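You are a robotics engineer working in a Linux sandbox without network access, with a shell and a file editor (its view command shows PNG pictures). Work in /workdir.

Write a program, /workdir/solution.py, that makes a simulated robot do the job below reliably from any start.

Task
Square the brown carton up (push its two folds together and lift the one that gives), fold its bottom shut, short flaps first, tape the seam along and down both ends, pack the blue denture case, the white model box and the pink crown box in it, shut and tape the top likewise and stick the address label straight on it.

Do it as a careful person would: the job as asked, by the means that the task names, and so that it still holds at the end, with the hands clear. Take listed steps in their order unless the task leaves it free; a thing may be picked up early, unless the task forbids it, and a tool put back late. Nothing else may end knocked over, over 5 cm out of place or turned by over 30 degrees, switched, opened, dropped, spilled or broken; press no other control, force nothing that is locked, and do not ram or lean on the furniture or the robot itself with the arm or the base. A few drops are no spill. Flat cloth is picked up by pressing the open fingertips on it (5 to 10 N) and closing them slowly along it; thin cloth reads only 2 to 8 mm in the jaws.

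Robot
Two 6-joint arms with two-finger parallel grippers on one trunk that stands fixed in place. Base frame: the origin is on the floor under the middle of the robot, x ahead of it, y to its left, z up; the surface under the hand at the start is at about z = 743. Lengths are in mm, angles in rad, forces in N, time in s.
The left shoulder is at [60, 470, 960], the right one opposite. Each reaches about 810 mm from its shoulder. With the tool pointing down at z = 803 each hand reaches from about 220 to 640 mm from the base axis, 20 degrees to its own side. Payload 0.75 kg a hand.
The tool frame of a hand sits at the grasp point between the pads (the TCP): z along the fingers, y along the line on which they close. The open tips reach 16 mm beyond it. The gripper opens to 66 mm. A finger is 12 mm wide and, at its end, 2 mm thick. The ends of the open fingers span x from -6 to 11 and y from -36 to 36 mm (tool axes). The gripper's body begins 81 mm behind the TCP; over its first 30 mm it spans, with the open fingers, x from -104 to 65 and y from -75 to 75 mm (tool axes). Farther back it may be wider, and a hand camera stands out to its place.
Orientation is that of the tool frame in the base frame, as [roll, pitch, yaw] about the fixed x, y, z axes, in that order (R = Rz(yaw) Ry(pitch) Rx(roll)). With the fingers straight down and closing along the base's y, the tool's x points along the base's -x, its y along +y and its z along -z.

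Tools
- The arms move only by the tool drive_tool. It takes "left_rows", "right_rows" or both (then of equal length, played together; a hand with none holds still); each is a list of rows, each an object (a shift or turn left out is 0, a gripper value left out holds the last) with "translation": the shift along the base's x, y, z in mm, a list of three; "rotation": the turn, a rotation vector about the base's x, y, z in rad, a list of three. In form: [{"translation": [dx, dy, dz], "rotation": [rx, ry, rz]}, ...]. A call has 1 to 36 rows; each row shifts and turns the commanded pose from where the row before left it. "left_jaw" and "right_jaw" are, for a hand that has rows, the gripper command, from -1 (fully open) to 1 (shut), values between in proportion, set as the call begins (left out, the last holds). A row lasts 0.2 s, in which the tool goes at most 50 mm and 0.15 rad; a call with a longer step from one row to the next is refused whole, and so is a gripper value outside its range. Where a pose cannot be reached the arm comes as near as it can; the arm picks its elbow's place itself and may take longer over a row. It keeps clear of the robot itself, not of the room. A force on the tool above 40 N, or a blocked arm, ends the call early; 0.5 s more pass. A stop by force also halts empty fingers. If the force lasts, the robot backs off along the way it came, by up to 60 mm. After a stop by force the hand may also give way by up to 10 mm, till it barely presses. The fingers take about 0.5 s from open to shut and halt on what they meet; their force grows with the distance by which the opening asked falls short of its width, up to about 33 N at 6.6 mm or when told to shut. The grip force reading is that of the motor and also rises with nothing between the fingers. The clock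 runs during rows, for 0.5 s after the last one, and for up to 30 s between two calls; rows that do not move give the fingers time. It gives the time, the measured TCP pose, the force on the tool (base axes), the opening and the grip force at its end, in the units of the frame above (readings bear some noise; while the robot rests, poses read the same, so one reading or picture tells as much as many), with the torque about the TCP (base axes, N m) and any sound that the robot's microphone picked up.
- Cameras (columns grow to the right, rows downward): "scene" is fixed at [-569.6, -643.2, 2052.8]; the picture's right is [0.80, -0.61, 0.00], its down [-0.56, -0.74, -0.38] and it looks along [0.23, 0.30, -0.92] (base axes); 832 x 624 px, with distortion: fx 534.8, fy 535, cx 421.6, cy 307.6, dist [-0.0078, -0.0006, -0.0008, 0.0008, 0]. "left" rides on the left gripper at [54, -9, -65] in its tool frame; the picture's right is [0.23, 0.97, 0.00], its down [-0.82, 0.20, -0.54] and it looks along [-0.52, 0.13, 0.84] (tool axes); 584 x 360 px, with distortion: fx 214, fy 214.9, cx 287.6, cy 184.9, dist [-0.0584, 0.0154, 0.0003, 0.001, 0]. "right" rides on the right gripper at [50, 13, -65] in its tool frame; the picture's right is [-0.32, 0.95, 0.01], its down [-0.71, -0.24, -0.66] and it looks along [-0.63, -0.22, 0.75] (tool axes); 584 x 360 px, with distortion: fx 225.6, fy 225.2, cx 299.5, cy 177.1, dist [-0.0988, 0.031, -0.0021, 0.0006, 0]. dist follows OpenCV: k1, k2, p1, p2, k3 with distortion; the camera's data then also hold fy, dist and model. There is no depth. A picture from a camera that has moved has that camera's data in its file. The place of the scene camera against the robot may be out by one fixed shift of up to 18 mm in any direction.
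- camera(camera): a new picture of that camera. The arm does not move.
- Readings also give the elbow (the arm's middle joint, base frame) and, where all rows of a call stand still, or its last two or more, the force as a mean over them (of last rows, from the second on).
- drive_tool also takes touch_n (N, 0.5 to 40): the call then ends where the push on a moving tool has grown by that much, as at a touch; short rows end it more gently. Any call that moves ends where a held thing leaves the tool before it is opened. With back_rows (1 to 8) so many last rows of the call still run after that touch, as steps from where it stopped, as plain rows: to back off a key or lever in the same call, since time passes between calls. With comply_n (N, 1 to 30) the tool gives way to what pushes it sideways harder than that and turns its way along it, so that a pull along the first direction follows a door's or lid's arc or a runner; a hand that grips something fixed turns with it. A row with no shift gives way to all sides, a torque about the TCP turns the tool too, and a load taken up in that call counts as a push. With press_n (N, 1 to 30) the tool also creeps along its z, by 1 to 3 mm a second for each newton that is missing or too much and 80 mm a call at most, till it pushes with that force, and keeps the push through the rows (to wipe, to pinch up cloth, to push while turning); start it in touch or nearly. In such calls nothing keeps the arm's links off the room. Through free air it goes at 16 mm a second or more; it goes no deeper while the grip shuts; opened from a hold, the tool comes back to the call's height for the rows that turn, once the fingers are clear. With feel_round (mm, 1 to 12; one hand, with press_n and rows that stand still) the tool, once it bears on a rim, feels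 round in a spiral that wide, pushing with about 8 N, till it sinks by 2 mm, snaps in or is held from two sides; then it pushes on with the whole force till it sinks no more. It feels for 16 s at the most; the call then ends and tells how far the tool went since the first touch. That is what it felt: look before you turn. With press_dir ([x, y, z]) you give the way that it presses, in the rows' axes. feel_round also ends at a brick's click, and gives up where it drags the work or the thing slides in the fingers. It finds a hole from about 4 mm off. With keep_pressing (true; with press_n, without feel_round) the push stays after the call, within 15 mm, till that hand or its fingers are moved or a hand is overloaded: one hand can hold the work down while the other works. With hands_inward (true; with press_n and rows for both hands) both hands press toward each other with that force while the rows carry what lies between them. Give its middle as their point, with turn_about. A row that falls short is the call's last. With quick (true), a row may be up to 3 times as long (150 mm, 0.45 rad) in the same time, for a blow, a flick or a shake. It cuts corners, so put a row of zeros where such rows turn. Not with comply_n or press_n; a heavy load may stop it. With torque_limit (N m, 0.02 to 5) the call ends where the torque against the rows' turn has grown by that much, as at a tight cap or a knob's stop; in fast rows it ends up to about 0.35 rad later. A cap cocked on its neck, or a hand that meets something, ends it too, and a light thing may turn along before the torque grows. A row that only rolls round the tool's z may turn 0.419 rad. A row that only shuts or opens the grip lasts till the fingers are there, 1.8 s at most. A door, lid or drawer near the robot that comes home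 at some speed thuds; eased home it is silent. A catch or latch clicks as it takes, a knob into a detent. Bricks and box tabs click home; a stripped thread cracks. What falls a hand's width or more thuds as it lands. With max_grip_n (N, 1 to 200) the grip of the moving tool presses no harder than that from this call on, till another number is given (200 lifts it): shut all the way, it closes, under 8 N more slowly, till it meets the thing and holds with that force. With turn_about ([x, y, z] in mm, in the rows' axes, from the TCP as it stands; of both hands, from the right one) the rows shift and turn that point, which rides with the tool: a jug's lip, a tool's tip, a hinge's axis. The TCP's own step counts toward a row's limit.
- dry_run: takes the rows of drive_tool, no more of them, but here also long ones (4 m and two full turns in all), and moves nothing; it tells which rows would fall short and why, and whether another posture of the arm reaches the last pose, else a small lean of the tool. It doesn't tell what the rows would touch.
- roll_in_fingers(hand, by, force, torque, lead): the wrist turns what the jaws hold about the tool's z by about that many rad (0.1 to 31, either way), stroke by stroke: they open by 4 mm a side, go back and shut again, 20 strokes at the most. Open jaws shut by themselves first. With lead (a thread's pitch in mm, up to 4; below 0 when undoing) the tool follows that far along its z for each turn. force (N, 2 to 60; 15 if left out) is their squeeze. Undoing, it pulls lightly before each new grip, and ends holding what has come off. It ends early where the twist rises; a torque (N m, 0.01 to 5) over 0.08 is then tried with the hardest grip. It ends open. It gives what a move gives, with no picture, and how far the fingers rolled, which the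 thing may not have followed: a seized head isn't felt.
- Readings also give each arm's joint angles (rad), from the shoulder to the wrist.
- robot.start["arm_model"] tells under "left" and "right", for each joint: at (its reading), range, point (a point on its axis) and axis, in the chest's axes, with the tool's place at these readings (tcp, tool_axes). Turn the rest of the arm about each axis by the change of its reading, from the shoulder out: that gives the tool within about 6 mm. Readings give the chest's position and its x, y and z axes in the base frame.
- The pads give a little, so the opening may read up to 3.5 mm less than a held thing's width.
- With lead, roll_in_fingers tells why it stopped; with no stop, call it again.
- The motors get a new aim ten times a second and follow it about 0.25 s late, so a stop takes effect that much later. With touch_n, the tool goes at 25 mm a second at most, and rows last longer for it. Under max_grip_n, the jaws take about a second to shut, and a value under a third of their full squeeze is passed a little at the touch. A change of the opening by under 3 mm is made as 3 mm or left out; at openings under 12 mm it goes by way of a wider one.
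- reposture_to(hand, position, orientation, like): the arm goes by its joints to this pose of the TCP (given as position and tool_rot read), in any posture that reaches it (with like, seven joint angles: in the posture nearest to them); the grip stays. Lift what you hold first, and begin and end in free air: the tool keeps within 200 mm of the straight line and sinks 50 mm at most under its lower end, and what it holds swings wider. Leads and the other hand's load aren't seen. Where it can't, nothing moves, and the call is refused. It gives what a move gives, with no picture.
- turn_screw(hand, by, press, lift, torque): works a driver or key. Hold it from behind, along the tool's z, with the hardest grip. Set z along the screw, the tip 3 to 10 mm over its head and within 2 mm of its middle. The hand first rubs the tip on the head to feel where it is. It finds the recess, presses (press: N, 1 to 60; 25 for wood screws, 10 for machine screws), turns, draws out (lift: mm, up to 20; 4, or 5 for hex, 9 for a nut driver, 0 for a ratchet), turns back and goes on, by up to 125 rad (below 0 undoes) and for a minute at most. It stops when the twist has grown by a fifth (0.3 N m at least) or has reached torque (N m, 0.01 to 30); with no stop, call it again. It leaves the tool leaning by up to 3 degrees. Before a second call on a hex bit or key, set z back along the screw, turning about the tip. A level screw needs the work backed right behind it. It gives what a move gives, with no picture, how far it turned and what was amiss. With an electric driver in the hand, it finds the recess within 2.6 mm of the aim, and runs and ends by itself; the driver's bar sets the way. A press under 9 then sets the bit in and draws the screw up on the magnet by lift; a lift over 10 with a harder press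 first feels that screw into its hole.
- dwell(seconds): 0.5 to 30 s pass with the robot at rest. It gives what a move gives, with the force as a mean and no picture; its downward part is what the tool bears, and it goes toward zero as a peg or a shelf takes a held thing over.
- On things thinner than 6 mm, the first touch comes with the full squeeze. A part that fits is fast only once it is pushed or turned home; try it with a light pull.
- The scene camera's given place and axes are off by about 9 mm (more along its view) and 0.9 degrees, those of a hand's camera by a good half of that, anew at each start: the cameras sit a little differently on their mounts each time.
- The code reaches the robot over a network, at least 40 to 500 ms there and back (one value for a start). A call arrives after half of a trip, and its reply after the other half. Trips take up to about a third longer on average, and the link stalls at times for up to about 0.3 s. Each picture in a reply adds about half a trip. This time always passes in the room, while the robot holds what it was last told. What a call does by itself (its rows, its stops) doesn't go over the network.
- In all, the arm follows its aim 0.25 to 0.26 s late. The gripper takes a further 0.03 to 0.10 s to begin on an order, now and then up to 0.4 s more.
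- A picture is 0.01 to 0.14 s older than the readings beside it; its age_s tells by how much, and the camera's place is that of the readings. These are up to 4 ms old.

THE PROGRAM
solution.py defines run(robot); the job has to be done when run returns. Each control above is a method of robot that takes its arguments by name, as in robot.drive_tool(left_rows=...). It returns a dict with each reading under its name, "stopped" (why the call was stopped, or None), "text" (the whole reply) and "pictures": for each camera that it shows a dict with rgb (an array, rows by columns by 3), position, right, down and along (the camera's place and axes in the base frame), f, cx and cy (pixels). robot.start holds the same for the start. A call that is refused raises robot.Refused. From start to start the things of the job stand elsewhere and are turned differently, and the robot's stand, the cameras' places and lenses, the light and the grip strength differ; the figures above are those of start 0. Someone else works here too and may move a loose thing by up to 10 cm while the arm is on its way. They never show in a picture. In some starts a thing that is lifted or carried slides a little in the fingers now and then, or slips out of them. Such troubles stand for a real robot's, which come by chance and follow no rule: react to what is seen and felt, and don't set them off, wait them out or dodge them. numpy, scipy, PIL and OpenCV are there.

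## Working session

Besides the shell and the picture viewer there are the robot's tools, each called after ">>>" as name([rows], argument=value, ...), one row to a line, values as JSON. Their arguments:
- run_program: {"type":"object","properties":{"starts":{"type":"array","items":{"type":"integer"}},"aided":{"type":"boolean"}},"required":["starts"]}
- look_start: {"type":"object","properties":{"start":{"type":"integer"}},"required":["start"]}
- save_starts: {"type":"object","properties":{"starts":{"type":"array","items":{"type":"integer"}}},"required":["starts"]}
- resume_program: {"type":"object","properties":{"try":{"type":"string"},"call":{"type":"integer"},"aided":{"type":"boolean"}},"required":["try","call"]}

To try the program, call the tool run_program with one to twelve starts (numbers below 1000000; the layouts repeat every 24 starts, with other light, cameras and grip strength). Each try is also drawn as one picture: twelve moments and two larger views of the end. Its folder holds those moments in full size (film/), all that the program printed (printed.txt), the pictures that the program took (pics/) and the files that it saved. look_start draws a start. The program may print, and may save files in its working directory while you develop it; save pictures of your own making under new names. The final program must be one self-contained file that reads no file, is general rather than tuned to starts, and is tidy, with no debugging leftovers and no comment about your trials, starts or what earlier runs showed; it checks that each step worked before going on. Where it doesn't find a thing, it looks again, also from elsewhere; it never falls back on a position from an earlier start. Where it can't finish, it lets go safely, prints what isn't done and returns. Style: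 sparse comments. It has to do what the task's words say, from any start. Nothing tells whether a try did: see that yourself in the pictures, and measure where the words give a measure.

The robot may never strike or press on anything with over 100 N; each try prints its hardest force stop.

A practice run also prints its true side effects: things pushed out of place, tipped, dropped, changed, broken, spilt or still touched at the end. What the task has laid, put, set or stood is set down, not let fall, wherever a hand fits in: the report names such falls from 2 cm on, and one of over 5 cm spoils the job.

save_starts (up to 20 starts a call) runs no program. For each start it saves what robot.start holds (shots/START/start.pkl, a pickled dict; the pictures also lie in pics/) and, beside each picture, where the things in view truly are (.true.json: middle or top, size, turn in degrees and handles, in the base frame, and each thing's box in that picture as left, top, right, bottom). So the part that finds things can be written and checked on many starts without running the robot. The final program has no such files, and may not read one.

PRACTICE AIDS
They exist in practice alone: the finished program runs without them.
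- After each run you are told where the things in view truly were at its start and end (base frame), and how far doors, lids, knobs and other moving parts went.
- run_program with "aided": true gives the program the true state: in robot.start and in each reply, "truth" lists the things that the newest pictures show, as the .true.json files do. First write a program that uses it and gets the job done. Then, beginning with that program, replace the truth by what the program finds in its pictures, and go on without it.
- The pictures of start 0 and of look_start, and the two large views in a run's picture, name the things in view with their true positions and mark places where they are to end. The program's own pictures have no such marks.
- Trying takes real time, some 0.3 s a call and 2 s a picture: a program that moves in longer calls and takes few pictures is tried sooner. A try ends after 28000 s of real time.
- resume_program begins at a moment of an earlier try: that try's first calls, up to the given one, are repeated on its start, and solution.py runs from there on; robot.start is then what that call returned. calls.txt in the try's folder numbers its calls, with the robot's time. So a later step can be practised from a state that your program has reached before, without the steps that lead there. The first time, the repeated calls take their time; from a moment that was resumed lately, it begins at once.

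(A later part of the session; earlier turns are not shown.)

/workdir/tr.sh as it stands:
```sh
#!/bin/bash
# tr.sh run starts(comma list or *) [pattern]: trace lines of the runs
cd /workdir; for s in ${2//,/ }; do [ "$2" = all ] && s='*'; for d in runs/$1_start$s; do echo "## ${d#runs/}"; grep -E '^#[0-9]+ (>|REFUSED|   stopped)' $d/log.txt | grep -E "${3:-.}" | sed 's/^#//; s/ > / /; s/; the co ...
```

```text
truly, parts that move: brown carton left bottom flap turns from 90 (shut) to 0 (open) degrees: 0 at the start, 0 to 118.2 on the way, 89.7 at the end; brown carton front bottom flap turns from 90 (shut) to 0 (open) degrees: 0 at the start, 0 to 90.3 on the way, 90 at the end; brown carton left wall turns from 90 (shut) to 0 (open) degrees: 2 at the start, 2 to 135 on the way, 89.4 at the end; brown carton back bottom flap turns from 90 (shut) to 0 (open) degrees: 0 at the start, 0 to 90.3 on the way, 90 at the end; brown carton left top flap turns from 90 (shut) to 0 (open) degrees: 0 at the start, 0 to 104.3 on the way, 89.9 at the end; brown carton front top flap turns from 90 (shut) to 0 (open) degrees: 0 at the start, -0.2 to 90.4 on the way, 90.3 at the end; brown carton back wall turns from 90 (shut) to 0 (open) degrees: 178 at the start, 45 to 178 on the way, 90.6 at the end; brown carton right bottom flap turns from 90 (shut) to 0 (open) degrees: -0 at the start, -0 to 92.7 on the way, 89.7 at the end

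start 65: the program ran to its end; ended at 2131 s after 1101 calls; force stops 0; side effects: none; picture: runs/083_start65/film.png
truly, at the start (base frame, mm): blue denture case middle [456.0, 142.0, 754.0], turned 13.0 degrees; brown carton inside top [417.0, -129.0, 807.0], turned -96.0 degrees; white model box middle [323.0, 106.0, 757.0], turned 2.0 degrees; pink crown box middle [459.0, 41.0, 746.0], turned -126.0 degrees; address label middle [571.0, 59.0, 809.0], turned -74.0 degrees; brown carton left bottom flap middle [382.0, -95.0, 742.0], turned to 0.0 degrees (shut 90.0, open 0.0); brown carton front bottom flap middle [375.0, -124.0, 736.0], turned to 0.0 degrees (shut 90.0, open 0.0); brown carton back bottom flap middle [360.0, -263.0, 744.0], turned to 0.0 degrees (shut 90.0, open 0.0); brown carton left wall middle [459.0, -103.0, 742.0], turned to 2.0 degrees (shut 90.0, open 0.0); brown carton right bottom flap middle [361.0, -294.0, 738.0], turned to -0.0 degrees (shut 90.0, open 0.0); brown carton back wall middle [441.0, -272.0, 744.0], turned to 178.0 degrees (shut 90.0, open 0.0); new pink lower denture middle [471.0, 300.0, 743.0], turned -137.0 degrees; brown carton left top flap middle [536.0, -111.0, 742.0], turned to 0.0 degrees (shut 90.0, open 0.0); brown carton front top flap middle [537.0, -141.0, 736.0], turned to 0.0 degrees (shut 90.0, open 0.0); label feeder middle [596.0, 66.0, 771.0], turned -74.0 degrees; brown carton back top flap middle [522.0, -281.0, 744.0], turned to 0.0 degrees (shut 90.0, open 0.0)
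truly, at the end (base frame, mm): brown carton middle [463.0, -126.0, 781.0], turned -88.0 degrees; white model box middle [332.0, 29.0, 757.0], turned 69.0 degrees; address label middle [415.0, -129.0, 829.0], turned -179.0 degrees; brass thumb nut middle [507.0, 527.0, 849.0], turned -46.0 degrees; blue upper cast middle [502.0, 454.0, 827.0], turned -46.0 degrees; blue felt cone middle [322.0, -563.0, 751.0], turned 78.0 degrees; articulator top plate middle [518.0, 469.0, 845.0], turned -46.0 degrees; white felt cone middle [280.0, -608.0, 758.0], turned 126.0 degrees; pink upper denture middle [498.0, 450.0, 801.0], turned -46.0 degrees; black brush wheel middle [388.0, -531.0, 740.0], turned 125.0 degrees; cracked brown lower denture middle [498.0, 450.0, 783.0], turned -46.0 degrees; brass thumb nut middle [576.0, 456.0, 849.0], turned -46.0 degrees; grey felt cone middle [291.0, -665.0, 754.0], turned 53.0 degrees; red tape gun middle [483.0, -433.0, 763.0], turned -36.0 degrees; yellow mop wheel middle [403.0, -657.0, 740.0], turned 85.0 degrees; articulator frame middle [510.0, 462.0, 794.0], turned -46.0 degrees
truly, parts that move: brown carton left bottom flap turns from 90 (shut) to 0 (open) degrees: 0 at the start, 0 to 119.3 on the way, 89.7 at the end; brown carton front bottom flap turns from 90 (shut) to 0 (open) degrees: 0 at the start, 0 to 90.3 on the way, 90 at the end; brown carton back bottom flap turns from 90 (shut) to 0 (open) degrees: 0 at the start, 0 to 90.3 on the way, 90 at the end; brown carton left wall turns from 90 (shut) to 0 (open) degrees: 2 at the start, 2 to 135 on the way, 89.4 at the end; brown carton right bottom flap turns from 90 (shut) to 0 (open) degrees: -0 at the start, -1.6 to 92.8 on the way, 89.7 at the end; brown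 carton back wall turns from 90 (shut) to 0 (open) degrees: 178 at the start, 45 to 178 on the way, 90.6 at the end; brown carton left top flap turns from 90 (shut) to 0 (open) degrees: 0 at the start, 0 to 104.6 on the way, 90 at the end; brown carton front top flap turns from 90 (shut) to 0 (open) degrees: 0 at the start, -1.3 to 90.3 on the way, 90.3 at the end

start 56: the program ran to its end; ended at 1954 s after 1035 calls; force stops 0; side effects: none; picture: runs/083_start56/film.png
truly, at the start (base frame, mm): brown carton middle [405.0, -23.0, 736.0], turned -99.0 degrees; blue denture case middle [485.0, 178.0, 755.0], turned 63.0 degrees; brown carton inside top [366.0, -17.0, 808.0], turned -99.0 degrees; white model box middle [387.0, 190.0, 758.0], turned 83.0 degrees; pink crown box middle [571.0, -89.0, 747.0], turned -140.0 degrees; address label middle [641.0, 130.0, 810.0], turned -93.0 degrees; brown carton back bottom flap middle [303.0, -149.0, 745.0], turned to 0.0 degrees (shut 90.0, open 0.0); brown carton back wall middle [383.0, -162.0, 745.0], turned to 178.0 degrees (shut 90.0, open 0.0); brown carton front bottom flap middle [324.0, -11.0, 736.0], turned to 0.0 degrees (shut 90.0, open 0.0); brown carton left bottom flap middle [333.0, 18.0, 743.0], turned to 0.0 degrees (shut 90.0, open 0.0); brown carton back top flap middle [464.0, -174.0, 745.0], turned to 0.0 degrees (shut 90.0, open 0.0); brown carton left wall middle [409.0, 6.0, 743.0], turned to 2.0 degrees (shut 90.0, open 0.0); brown carton front top flap middle [485.0, -36.0, 736.0], turned to 0.0 degrees (shut 90.0, open 0.0); brown carton left top flap middle [486.0, -6.0, 743.0], turned to 0.0 degrees (shut 90.0, open 0.0); red tape gun middle [410.0, -346.0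, 763.0], turned 19.0 degrees; new pink lower denture middle [558.0, 367.0, 744.0], turned -153.0 degrees
truly, at the end (base frame, mm): brown carton middle [453.0, -125.0, 782.0], turned -88.0 degrees; address label middle [406.0, -127.0, 830.0], turned -178.0 degrees; white felt cone middle [254.0, -483.0, 759.0], turned 63.0 degrees; black brush wheel middle [344.0, -467.0, 740.0], turned 117.0 degrees; blue felt cone middle [231.0, -425.0, 751.0], turned 40.0 degrees; yellow mop wheel middle [323.0, -553.0, 740.0], turned 64.0 degrees; grey felt cone middle [208.0, -591.0, 755.0], turned 43.0 degrees; red tape gun middle [411.0, -346.0, 763.0], turned 20.0 degrees; orange towel middle [335.0, -698.0, 756.0], its own corners [[295.0, -611.0, 787.0], [213.0, -717.0, 763.0], [436.0, -812.0, 769.0], [496.0, -674.0, 774.0]], 38% lying open; brown carton right top flap middle [383.0, -194.0, 824.0], turned to 90.0 degrees (shut 90.0, open 0.0); brown carton right wall middle [384.0, -229.0, 782.0], turned to 89.5 degrees (shut 90.0, open 0.0); steel tray middle [339.0, -700.0, 745.0], turned -100.0 degrees; blue upper cast middle [628.0, 503.0, 826.0], turned -60.0 degrees; pink upper denture middle [624.0, 499.0, 801.0], turned -60.0 degrees; brass thumb nut middle [650.0, 571.0, 848.0], turned -60.0 degrees; new pink lower denture middle [558.0, 367.0, 744.0], turned -153.0 degrees
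truly, parts that move: brown carton back bottom flap turns from 90 (shut) to 0 (open) degrees: 0 at the start, -0.6 to 90.3 on the way, 90 at the end; brown carton back wall turns from 90 (shut) to 0 (open) degrees: 178 at the start, 45 to 178 on the way, 90.5 at the end; brown carton front bottom flap turns from 90 (shut) to 0 (open) degrees: 0 at the start, 0 to 90.3 on the way, 90 at the end; brown carton left bottom flap turns from 90 (shut) to 0 (open) degrees: 0 at the start, 0 to 109 on the way, 89.7 at the end; brown carton back top flap turns from 90 (shut) to 0 (open) degrees: 0 at the start, -1.5 to 90.3 on the way, 90.3 at the end; brown carton left wall turns from 90 (shut) to 0 (open) degrees: 2 at the start, 2 to 135 on the way, 89.5 at the end; brown carton front top flap turns from 90 (shut) to 0 (open) degrees: 0 at the start, -1.1 to 90.3 on the way, 90.3 at the end; brown carton left top flap turns from 90 (shut) to 0 (open) degrees: 0 at the start, 0 to 102.1 on the way, 89.9 at the end

start 69: the program ran to its end; ended at 2021 s after 987 calls; force stops 0; side effects: none; picture: runs/083_start69/film.png
truly, at the start (base frame, mm): brown carton middle [381.0, 22.0, 742.0], turned -83.0 degrees; blue denture case middle [352.0, 198.0, 758.0], turned -76.0 degrees; brown carton inside top [341.0, 17.0, 813.0], turned -83.0 degrees; white model box middle [481.0, 266.0, 762.0], turned -61.0 degrees; pink crown box middle [438.0, 197.0, 752.0], turned -176.0 degrees; address label middle [633.0, 148.0, 815.0], turned -113.0 degrees; brown carton back wall middle [397.0, -117.0, 751.0], turned to 178.0 degrees (shut 90.0, open 0.0); brown carton back bottom flap middle [317.0, -126.0, 751.0], turned to 0.0 degrees (shut 90.0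, open 0.0); brown carton front bottom flap middle [300.0, 12.0, 742.0], turned to 0.0 degrees (shut 90.0, open 0.0); brown carton left wall middle [377.0, 52.0, 748.0], turned to 2.0 degrees (shut 90.0, open 0.0); brown carton left bottom flap middle [300.0, 43.0, 748.0], turned to 0.0 degrees (shut 90.0, open 0.0); brown carton right bottom flap middle [324.0, -156.0, 744.0], turned to -0.0 degrees (shut 90.0, open 0.0); brown carton back top flap middle [478.0, -107.0, 751.0], turned to 0.0 degrees (shut 90.0, open 0.0); brown carton front top flap middle [461.0, 32.0, 742.0], turned to 0.0 degrees (shut 90.0, open 0.0); brown carton left top flap middle [454.0, 61.0, 748.0], turned to 0.0 degrees (shut 90.0, open 0.0); brass thumb nut middle [532.0, 488.0, 854.0], turned -147.0 degrees
truly, at the end (base frame, mm): brown carton middle [469.0, -67.0, 787.0], turned -80.0 degrees; address label middle [421.0, -78.0, 835.0], turned -170.0 degrees; white felt cone middle [350.0, -504.0, 765.0], turned 89.0 degrees; brass thumb nut middle [532.0, 488.0, 854.0], turned -147.0 degrees; blue felt cone middle [369.0, -422.0, 757.0], turned 116.0 degrees; grey felt cone middle [319.0, -582.0, 761.0], turned 103.0 degrees; yellow mop wheel middle [425.0, -552.0, 746.0], turned 101.0 degrees; black brush wheel middle [444.0, -460.0, 746.0], turned 136.0 degrees; articulator top plate middle [556.0, 542.0, 850.0], turned -147.0 degrees; blue upper cast middle [544.0, 560.0, 832.0], turned -147.0 degrees; pink upper denture middle [541.0, 564.0, 807.0], turned -147.0 degrees; cracked brown lower denture middle [541.0, 564.0, 788.0], turned -147.0 degrees; brass thumb nut middle [614.0, 541.0, 854.0], turned -147.0 degrees; new pink lower denture middle [522.0, 413.0, 750.0],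 turned -145.0 degrees; red tape gun middle [467.0, -300.0, 769.0], turned -1.0 degrees; orange towel middle [470.0, -684.0, 761.0], its own corners [[428.0, -629.0, 790.0], [378.0, -707.0, 759.0], [580.0, -788.0, 772.0], [622.0, -634.0, 788.0]], 38% lying open
truly, parts that move: brown carton back wall turns from 90 (shut) to 0 (open) degrees: 178 at the start, 45 to 178 on the way, 90.4 at the end; brown carton back bottom flap turns from 90 (shut) to 0 (open) degrees: 0 at the start, 0 to 90.3 on the way, 90 at the end; brown carton front bottom flap turns from 90 (shut) to 0 (open) degrees: 0 at the start, 0 to 90.3 on the way, 90 at the end; brown carton left wall turns from 90 (shut) to 0 (open) degrees: 2 at the start, 2 to 135 on the way, 89.6 at the end; brown carton left bottom flap turns from 90 (shut) to 0 (open) degrees: 0 at the start, 0 to 107.9 on the way, 89.7 at the end; brown carton right bottom flap turns from 90 (shut) to 0 (open) degrees: -0 at the start, -0 to 105.2 on the way, 89.7 at the end; brown carton back top flap turns from 90 (shut) to 0 (open) degrees: 0 at the start, -1.3 to 90.3 on the way, 90.3 at the end; brown carton front top flap turns from 90 (shut) to 0 (open) degrees: 0 at the start, -0.4 to 90.3 on the way, 90.3 at the end
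```

```bash
cd /workdir && ls runs | tail -15 && wc -l src/*.py && ./tr.sh 083 all 'trouble|FAILED' | cut -c1-200 | head -80
```

```text
082_start40
082_start46
082_start47
083_start28
083_start33
083_start34
083_start46
083_start47
083_start50
083_start55
083_start56
083_start61
083_start63
083_start65
083_start69
   218 src/a_geom.py
   379 src/b_arm.py
    99 src/base0.py
   178 src/c_view.py
   130 src/d_fit.py
   215 src/e_things.py
   187 src/f_bench.py
   116 src/g_turn.py
   126 src/h_square.py
   117 src/i_fold.py
   289 src/j_tape.py
   227 src/k_pack.py
   103 src/l_label.py
    93 src/y_job.py
    93 src/z_dev.py
  2570 total
## 083_start28
## 083_start33
301 trouble the tape gun is not where it was ['<lambda>', 'tape_ends', 'take_gun', 'confirm']
1502 FAILED tape the tape does not cover the seam ['tape:1952']
## 083_start34
## 083_start46
745 trouble the right arm does not reach [ 308. -214. 1225.] ['<lambda>', 'tape_ends', 'swing_gun', 'measure_gun', 'present_gun', 'guide', 'move']
747 trouble the right arm does not reach [ 297. -243. 1255.] ['<lambda>', 'swing_gun', 'measure_gun', 'present_gun', 'guide', 'move']
780 FAILED tape the carton is not to be seen ['tape:1947', 'bare_spots:1908', 'locate_carton:1305', 'locate:1274']
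## 083_start47
650 trouble the white model box is not where it was ['<lambda>', 'bring_near', 'move_box', 'pick_up', 'confirm']
1110 trouble a thing has slipped out of the right hand ['<lambda>', 'tape_ends', 'take_gun', 'move', 'play', 'note', 'note']
1143 trouble a thing has slipped out of the right hand ['<lambda>', 'tape_ends', 'take_gun', 'move', 'play', 'note', 'note']
1461 trouble a thing has slipped out of the right hand ['lay_gun', 'move', 'play', 'note', 'note']
1515 FAILED tape the tape does not cover the seam ['tape:1952']
## 083_start50
## 083_start55
587 trouble the pink crown box is not where it was ['<lambda>', 'pack_box', 'pick_up', 'confirm']
## 083_start56
## 083_start61
513 trouble the blue denture case is not where it was ['<lambda>', 'pack_box', 'pick_up', 'confirm']
536 trouble the blue denture case is not where it was ['<lambda>', 'pack_box', 'pick_up', 'confirm']
559 trouble the blue denture case is not where it was ['<lambda>', 'pack_box', 'pick_up', 'confirm']
583 trouble the blue denture case is not where it was ['<lambda>', 'pack_box', 'pick_up', 'confirm']
606 trouble the blue denture case is not where it was ['<lambda>', 'pack_box', 'pick_up', 'confirm']
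629 trouble the blue denture case is not where it was ['<lambda>', 'pack_box', 'pick_up', 'confirm']
653 trouble the blue denture case is not where it was ['<lambda>', 'pack_box', 'pick_up', 'confirm']
676 trouble the blue denture case is not where it was ['<lambda>', 'pack_box', 'pick_up', 'confirm']
699 trouble the blue denture case is not where it was ['<lambda>', 'pack_box', 'pick_up', 'confirm']
722 trouble the blue denture case is not where it was ['<lambda>', 'pack_box', 'pick_up', 'confirm']
745 trouble the blue denture case is not where it was ['<lambda>', 'pack_box', 'pick_up', 'confirm']
768 trouble the blue denture case is not where it was ['<lambda>', 'pack_box', 'pick_up', 'confirm']
791 trouble the blue denture case is not where it was ['<lambda>', 'pack_box', 'pick_up', 'confirm']
804 FAILED pack the boxes do not get into the carton ['pack:2181']
## 083_start63
## 083_start65
503 trouble the blue denture case is not where it was ['<lambda>', 'bring_near', 'move_box', 'pick_up', 'confirm']
692 trouble the white model box is held up on its way down ['<lambda>', 'pack_box', 'set_down']
739 trouble a thing has slipped out of the right hand ['<lambda>', 'pack_box', 'pick_up', 'move', 'play', 'note', 'note']
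## 083_start69
```

```bash
cd /workdir && cat src/j_tape.py
```

```text
# ---------------------------------------------------------------- taping

def gun_arc(gun, angle, tilt, slip=-3, sunk=-4):
    """The hand that holds the lying gun up by its handle while its nose stays on the table."""
    drawn = np.clip(norm((gun.p - SHOULDER * (1, -1, 1))[:2]) - 560, 0, 140) * min(angle / 36, 1)
    return gun @ Pose(vec(10 - drawn, 36, -28) + ry(angle) @ vec(slip - 246, 0, 28 + sunk), pointing(tilt)).ahead(-13)


def gun_pose(rim, x, z, nose):
    """The gun with its roller at x and z in the plane of the seam, its nose swung from down toward the right end."""
    return rim @ Pose((x, 0, z), ry(90 - nose) @ rx(-90))


def tent_pose(rim, z):
    tilt = np.interp(norm((rim @ (-72, 0, 0) - SHOULDER)[:2]), (630, 720), (36, 54))
    return rim @ tip_at((-72, 0, z + 2), inward(-1, tilt), 8)


def rest_pose(rim, z=0):
    return rim @ tip_at((-15, -57, z + 2), inward(-1, 55, 55), 8)


SHOWN = 60, 85, -20
STROKES = {-1: ((-120, -44, -2), (-138, 20, -25), (30, 10, -30), SHOWN),
           1: ((22, 10, -30), SHOWN, (128, 10, -86), (114, -26, -88), (225, -20, -74))}


class Taping(Bench):
    def taping_ways(self, rim, x=HeldGun.x, stops=STROKES[-1] + STROKES[1][2:]):
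        grip = HeldGun.grip(x)
        return [{self.left: [tent_pose(rim, 60), tent_pose(rim, 0)], self.right: [gun_pose(rim, *stop) @ grip for stop in stops]},
                {self.left: [rest_pose(rim, 60), rest_pose(rim)]}]

    def carry_gun(self, play=0):
        grips = [self.held.grip(changed(self.held.x, 3, self.held.x[3] + d)) for d in {-play, 0, play}]
        self.right.load = np.vstack([carried(grip.inv(), self.held.bulk) for grip in grips])

    def take_gun(self):
        """Stands the gun on its nose and lifts it by the end of its handle."""
        right, gun = self.right, self.gun
        self.held = HeldGun(right)
        if gun.name not in self.things:
            self.search(gun)

        def plan(tilts):
            place, roll = gun.level(gun.x), Pose(R=rz(180 * (gun.x[4] > 90)))
            arc = [gun_arc(place, a, np.interp(a, (0, 40, 90), tilts)) @ roll for a in range(0, 91, 10)]
            return [arc[0].raised(110), arc[0].raised(45)] + arc + [arc[-1].raised(60)]

        tilts, _ = choose(((5, 15, 49), (5, 10, 25), (0, 0, 0), (-5, -15, -35), (25, 35, 55)), lambda t: right.plan(plan(t))[0], 0)
        self.reach({right: plan(tilts)}, 46)
        for above in (45, 26):
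            self.move({right: plan(tilts)[2].raised(above)})
            self.confirm(gun, right)
        way = plan(tilts)
        for pose in (way[2].raised(26), way[2]):
            self.move({right: pose}, 10)
            self.settle(right)
        self.jaws({right: 0}, 4, max_grip_n=200)
        if not 15 < right.width < 30:
            self.jaws({right: 50})
            raise Failed('the fingers have missed the tape gun')
        del self.things[gun.name]
        right.least_width, gun.tumbled = 15, True
        for right.weight, part in ((3, way[3:7]), (0, way[7:-1]), (4.5, way[-1:])):
            self.move({right: part}, 18, hold=1)
        self.carry_gun(12 + abs(49 - tilts[-1] * cosd(gun.x[4])))
        self.station(self.left, y=350)

    def present_gun(self):
        """Holds the gun upright over the carton, or as near to it as the arm reaches. Returns the rim moved under it."""
        right, rim, grip = self.right, self.carton.rim, self.held.grip(self.held.x)
        shown = lambda place: gun_pose(place, *SHOWN) @ grip
        place, _ = choose((rim @ Pose((d, -d, 0)) for d in range(0, 121, 15)), lambda place: right.plan([shown(place)])[0])
        if norm(shown(place).p - right.goal.p) < 260 and shown(place).angle_to(right.goal) < 0.9:
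            self.guide(place, [SHOWN], step=25)
        else:
            self.go(right, right.plan([shown(place)] + self.taping_ways(rim)[0][right])[1][0])
        return place

    def swing_gun(self, least, most):
        """Tilts the hand until the gun's weight has swung it into that range against the friction of the fingers."""
        right, friction, way, inset = self.right, 17, 0, min((most - least) / 2, 6)
        self.measure_gun()
        for _ in range(6):
            if least <= self.held.x[3] <= most:
                break
            short = np.clip(self.held.x[3], least + inset, most - inset) - self.held.x[3]
            friction, way = friction + np.clip(short * way, -4, 8), np.sign(short)
            pivot = Pose(right.goal.ahead(-120 if way > 0 else -HAND).p, self.carton.rim.R)
            tilted = pivot @ Pose(R=rx(short + friction * way)) @ pivot.inv() @ right.goal
            self.move({right: tilted.raised(30 * (way < 0))}, spin=0.06, hold=3)
            self.measure_gun()

    def swing_range(self, end):
        """The arm reaches further with more swing, but the fingers hold the gun more firmly with less."""
        reach = lambda swing: self.right.plan(
            self.taping_ways(self.carton.rim, changed(HeldGun.x, 3, swing), STROKES[end])[0][self.right])[0]
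        least, _ = choose(range(119 - 7 * end, 147, 2), reach, 5)
        trace('range', end, least, round(_))
        return least, max(least + 7, 138)

    def lay_gun(self):
        """Sets the gun down on its nose, too slanted to stand, and lowers its handle."""
        right, place, (slip, _, sunk, swing) = self.right, self.gun.pose(self.gun_home), self.held.x[:4]

        def lowering(steeper, last):
            tilts = last, swing + steeper - 62, swing + steeper - 70
            arc = [gun_arc(place, a, np.interp(a, (0, 60, 70), tilts), slip, sunk) for a in range(70, -1, -5)]
            return [Pose(arc[0].p + place.R @ vec(-60, 0, 65), place.R @ pointing(swing - 86)), arc[0].raised(55)] + arc

        def suits(way):
            margin, track = right.plan(way[1:], self.around(), 46)
            return min(margin, 100 * (1.9 - abs(track[0][3])), right.plan(way[:1])[0] + 5)

        right.load = NO_LOAD
        way, margin = choose((lowering(steeper, last) for steeper in (0, 8, 16) for last in (40, 50, 30, 58, 20, 10, 0)), suits, 15)
        trace('lay', round(margin), [round(deg(np.arccos(-p.R[2, 2]))) for p in (way[0], way[2], way[-1])])
        self.carry_gun(12)
        self.go(right, min(right.ik(way[0]), key=lambda q: abs(q[3])))
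        self.carry_gun()
        self.reach({right: way[1:]})
        self.settle(right, within=3)
        for right.weight, part, step in ((3, way[2:3], 8), (1, way[3:7], 14), (1, way[7:], 18)):
            if norm(right.lag) > 22:
                raise Failed('the tape gun does not lie down')
            self.move({right: part}, step, hold=1)
        right.unload()
        self.jaws({right: 46})
        self.lift(50, right)
        self.put(self.gun, self.gun_home)
        self.gun.tumbled = False

    def measure_gun(self):
        """Shows the gun to the left hand's camera."""
        place, views = self.present_gun(), []
        for attempt in range(3):
            views += self.look(place @ (40, 0, 135), [self.left], 370, attempt, (24, 16, 34))
            if attempt:
                x, share = self.held.find(views)
                trace('held', x.round(), round(share, 2), true_grip(self))
                if share > SURE:
                    self.held.x = x
                    self.carry_gun()
                    self.present_gun()
                    return
        raise Failed('the tape gun is not to be seen in the hand')

    def guide(self, rim, stops, push=(0, 0), step=8, pry=None, hold=0):
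        """Takes the roller through the stops. Returns what was heard."""
        if pry is not None:
            self.held.x[4] = pry
        grip, self.heard = self.held.grip(self.held.x), ''
        way = filled([self.right.goal @ grip.inv()] + [gun_pose(rim, *stop) for stop in stops], 500, 0.08)
        self.move({self.right: [gun @ grip for gun in way[1:]]}, step, hold=hold,
                  pushes={self.right: rim.R @ vec(push[0], 0, push[1])})
        return self.heard

    def stick(self, rim, clear, touching, push, pry):
        """Presses the roller on, a little to either side if need be, until the tape takes. Returns that line."""
        loose = self.held.x[4]
        for harder, y in ((1, 0), (1.2, 0), (1.15, 9), (1.15, -9)):
            line = rim @ Pose(EY * y)
            taken = 'rip' in self.guide(line, [clear], pry=loose) and harder > 1
            self.settle(self.right, within=2)
            if 'rip' in self.guide(line, [touching], vec(*push) * harder, 6, pry * harder, 4) or taken:
                trace('stick', touching, harder, y)
                return line
        self.guide(rim, [clear], pry=loose)

    def stroke(self, line, *stops):
        """Rolls along the top, and again with more force if no tape is heard to come off."""
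        for force, y in ((9, 0), (12, 0), (10, 7)):
            line = line @ Pose(EY * y)
            self.guide(line, stops[:1], (0, -force), 6, hold=2)
            if 'rip' in self.guide(line, stops[1:], (1, -force), 6) or y:
                return
            trace('stroke again')
            self.guide(line, [changed(stop, 1, 45) for stop in stops[::-1]], step=14)

    def hold_flaps(self):
        left, rim = self.left, self.carton.rim
        self.reach({left: [tent_pose(rim, 75).ahead(-30), tent_pose(rim, 0)]}, OPEN)
        self.move({left: tent_pose(rim, 55)})
        self.settle(left)
        self.move({left: tent_pose(rim, 18)}, 6, pushes={left: -8 * UP})
        self.move({left: tent_pose(rim, 0)}, 6, pushes={left: -14 * UP}, gaps={left: 36}, hold=2)

    def hold_edge(self):
        left, rim = self.left, self.carton.rim
        self.reach({left: [rest_pose(rim, 30).ahead(-40), rest_pose(rim)]}, 14)
        self.move({left: rest_pose(rim, 16)})
        self.settle(left, within=2)
        self.move({left: rest_pose(rim)}, 5, pushes={left: -14 * UP}, hold=1)

    def let_go(self):
        self.move({self.left: [self.left.goal.raised(25), self.left.goal.raised(50).ahead(-50)]}, 12, pushes={self.left: NONE})

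    def tape_right(self):
        """Tapes from the middle of the seam over the right end and down."""
        rim = self.carton.rim
        beside = lambda x, z: [(x, z, max(self.floor + 58 - rim.p[2] - z, 0) / 4.1 - 82)]  # keeps the hand above low things
        self.hold_flaps()
        if line := self.stick(rim, (22, 35, -30), (22, 12, -30), (0, -7), -1):
            self.stroke(line, (22, 12, -30), (50, 12, -18), (114, 12, -18))
            self.guide(line, [(132, 16, -35), (132, 6, -82)], step=14, pry=-3)
            line = line @ Pose(-5 * EY)
            for z in (-24, -42, -60):
                self.guide(line, beside(128, z))
                self.settle(self.right, within=2)
                self.guide(line, beside(114, z), (-5, 0), 6, -6, 3)
                trace('wall', z, round(self.right.lag @ rim.R[:, 0]), self.heard)
                if self.right.lag @ rim.R[:, 0] < 3 or z == -60:
                    break
                self.guide(line, beside(128, z), pry=-3)
            self.guide(line, beside(114, max(z - 34, -76, self.floor + 38 - rim.p[2])), (-6, 0), 4, hold=1)
            self.guide(rim, [(150, -45, -76), (225, -35, -68), (215, 70, -30)], step=14)
        self.let_go()

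    def tape_left(self):
        """Tapes up the left end and along the seam."""
        rim = self.carton.rim
        self.hold_edge()
        over = [(-100, 50, -28), (-138, 20, -25), (-138, -10, -15)]
        self.guide(rim, over, step=25)
        if line := self.stick(rim, (-132, -43, -6), (-114, -43, -5), (5, 0), 9.5):
            self.guide(line, [(-114, -9, -14)], (5, 0), 5, self.held.x[4] + 2, 1)
            trace('up', self.heard)
            self.guide(line, [(-124, -2, -16), (-114, 22, -16), (-92, 24, -16)], step=12, pry=1)
            self.settle(self.right, within=2)
            self.stroke(rim, (-90, 12, -16), (56, 12, -16))
            self.guide(rim, [(60, 60, -30), (180, 70, -30)], step=20)
        else:
            self.guide(rim, over[::-1], step=25)
        self.let_go()

    def bare_spots(self):
        """The places along the seam and down the ends, from the middle, that show no tape."""
        self.carton.taped = True
        self.put(self.carton, changed(self.carton.x, range(5, 9), 90))
        views, rim = self.locate_carton(), self.carton.rim
        for arm in self.free_arms():
            views += self.look(rim @ (-104 * arm.side, 0, -10), [arm], 290, 2, (40, 48, 32))
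        along = np.array([s for s in range(-144, 145, 4) if not 96 < abs(s) < 112])
        down = np.maximum(abs(along) - 104, 0)
        path = np.column_stack([np.clip(along, -104, 104), 0 * along, -down])
        normals = np.where(down[:, None] > 0, np.sign(along)[:, None] * EX, UP) @ rim.R.T
        votes = 0
        for view in views:
            tone, seen = view.pick(view.tone, rim @ (path + vec(-12, -6, 6, 12, -44, -36, 36, 44)[:, None, None] * EY))
            warmth, facing = tone[..., 1:].sum(-1), (unit(view.pose.p - rim @ path) * normals).sum(1)
            votes += seen.all(0) * np.maximum(facing, 0) ** 2 * (warmth[:4].mean(0) - warmth[4:].mean(0) - 0.2)
        self.carton.taped = (votes[abs(along) < 100] > 0).mean() > 0.28
        return along[votes <= 0]

    def tape_ends(self, ends):
        if not len(self.right.load):
            self.take_gun()
        for end in ends:
            self.swing_gun(*self.swing_range(end))
            self.locate_carton()
            (self.tape_right if end > 0 else self.tape_left)()
            if not self.carton.taped:
                trace('bare', self.bare_spots())
            if not self.carton.taped:
                raise Failed('the tape does not take')

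    def put_gun_away(self):
        for step in 3 * [lambda: self.swing_gun(130, 158), self.lay_gun]:
            if len(self.right.load):
                self.attempt(step)

    def tape(self):
        ends = [1, -1]
        for attempt in range(7):
            if self.attempt(lambda: self.tape_ends(ends)) or attempt % 2 and len(self.right.load):
                self.put_gun_away()
            if not len(self.right.load):
                self.attempt(lambda: self.search(self.gun))
                bare = self.bare_spots()
                trace('bare', bare)
                if not (ends := [end for end in (1, -1) if (end * (bare - 30) > 0).any()]):
                    break
        else:
            raise Failed('the tape does not cover the seam')
        astray = norm(wrap(self.gun.x - self.gun_home, 360)) > 30
        if self.gun.tumbled and astray and self.attempt(self.take_gun):
            self.put_gun_away()
```

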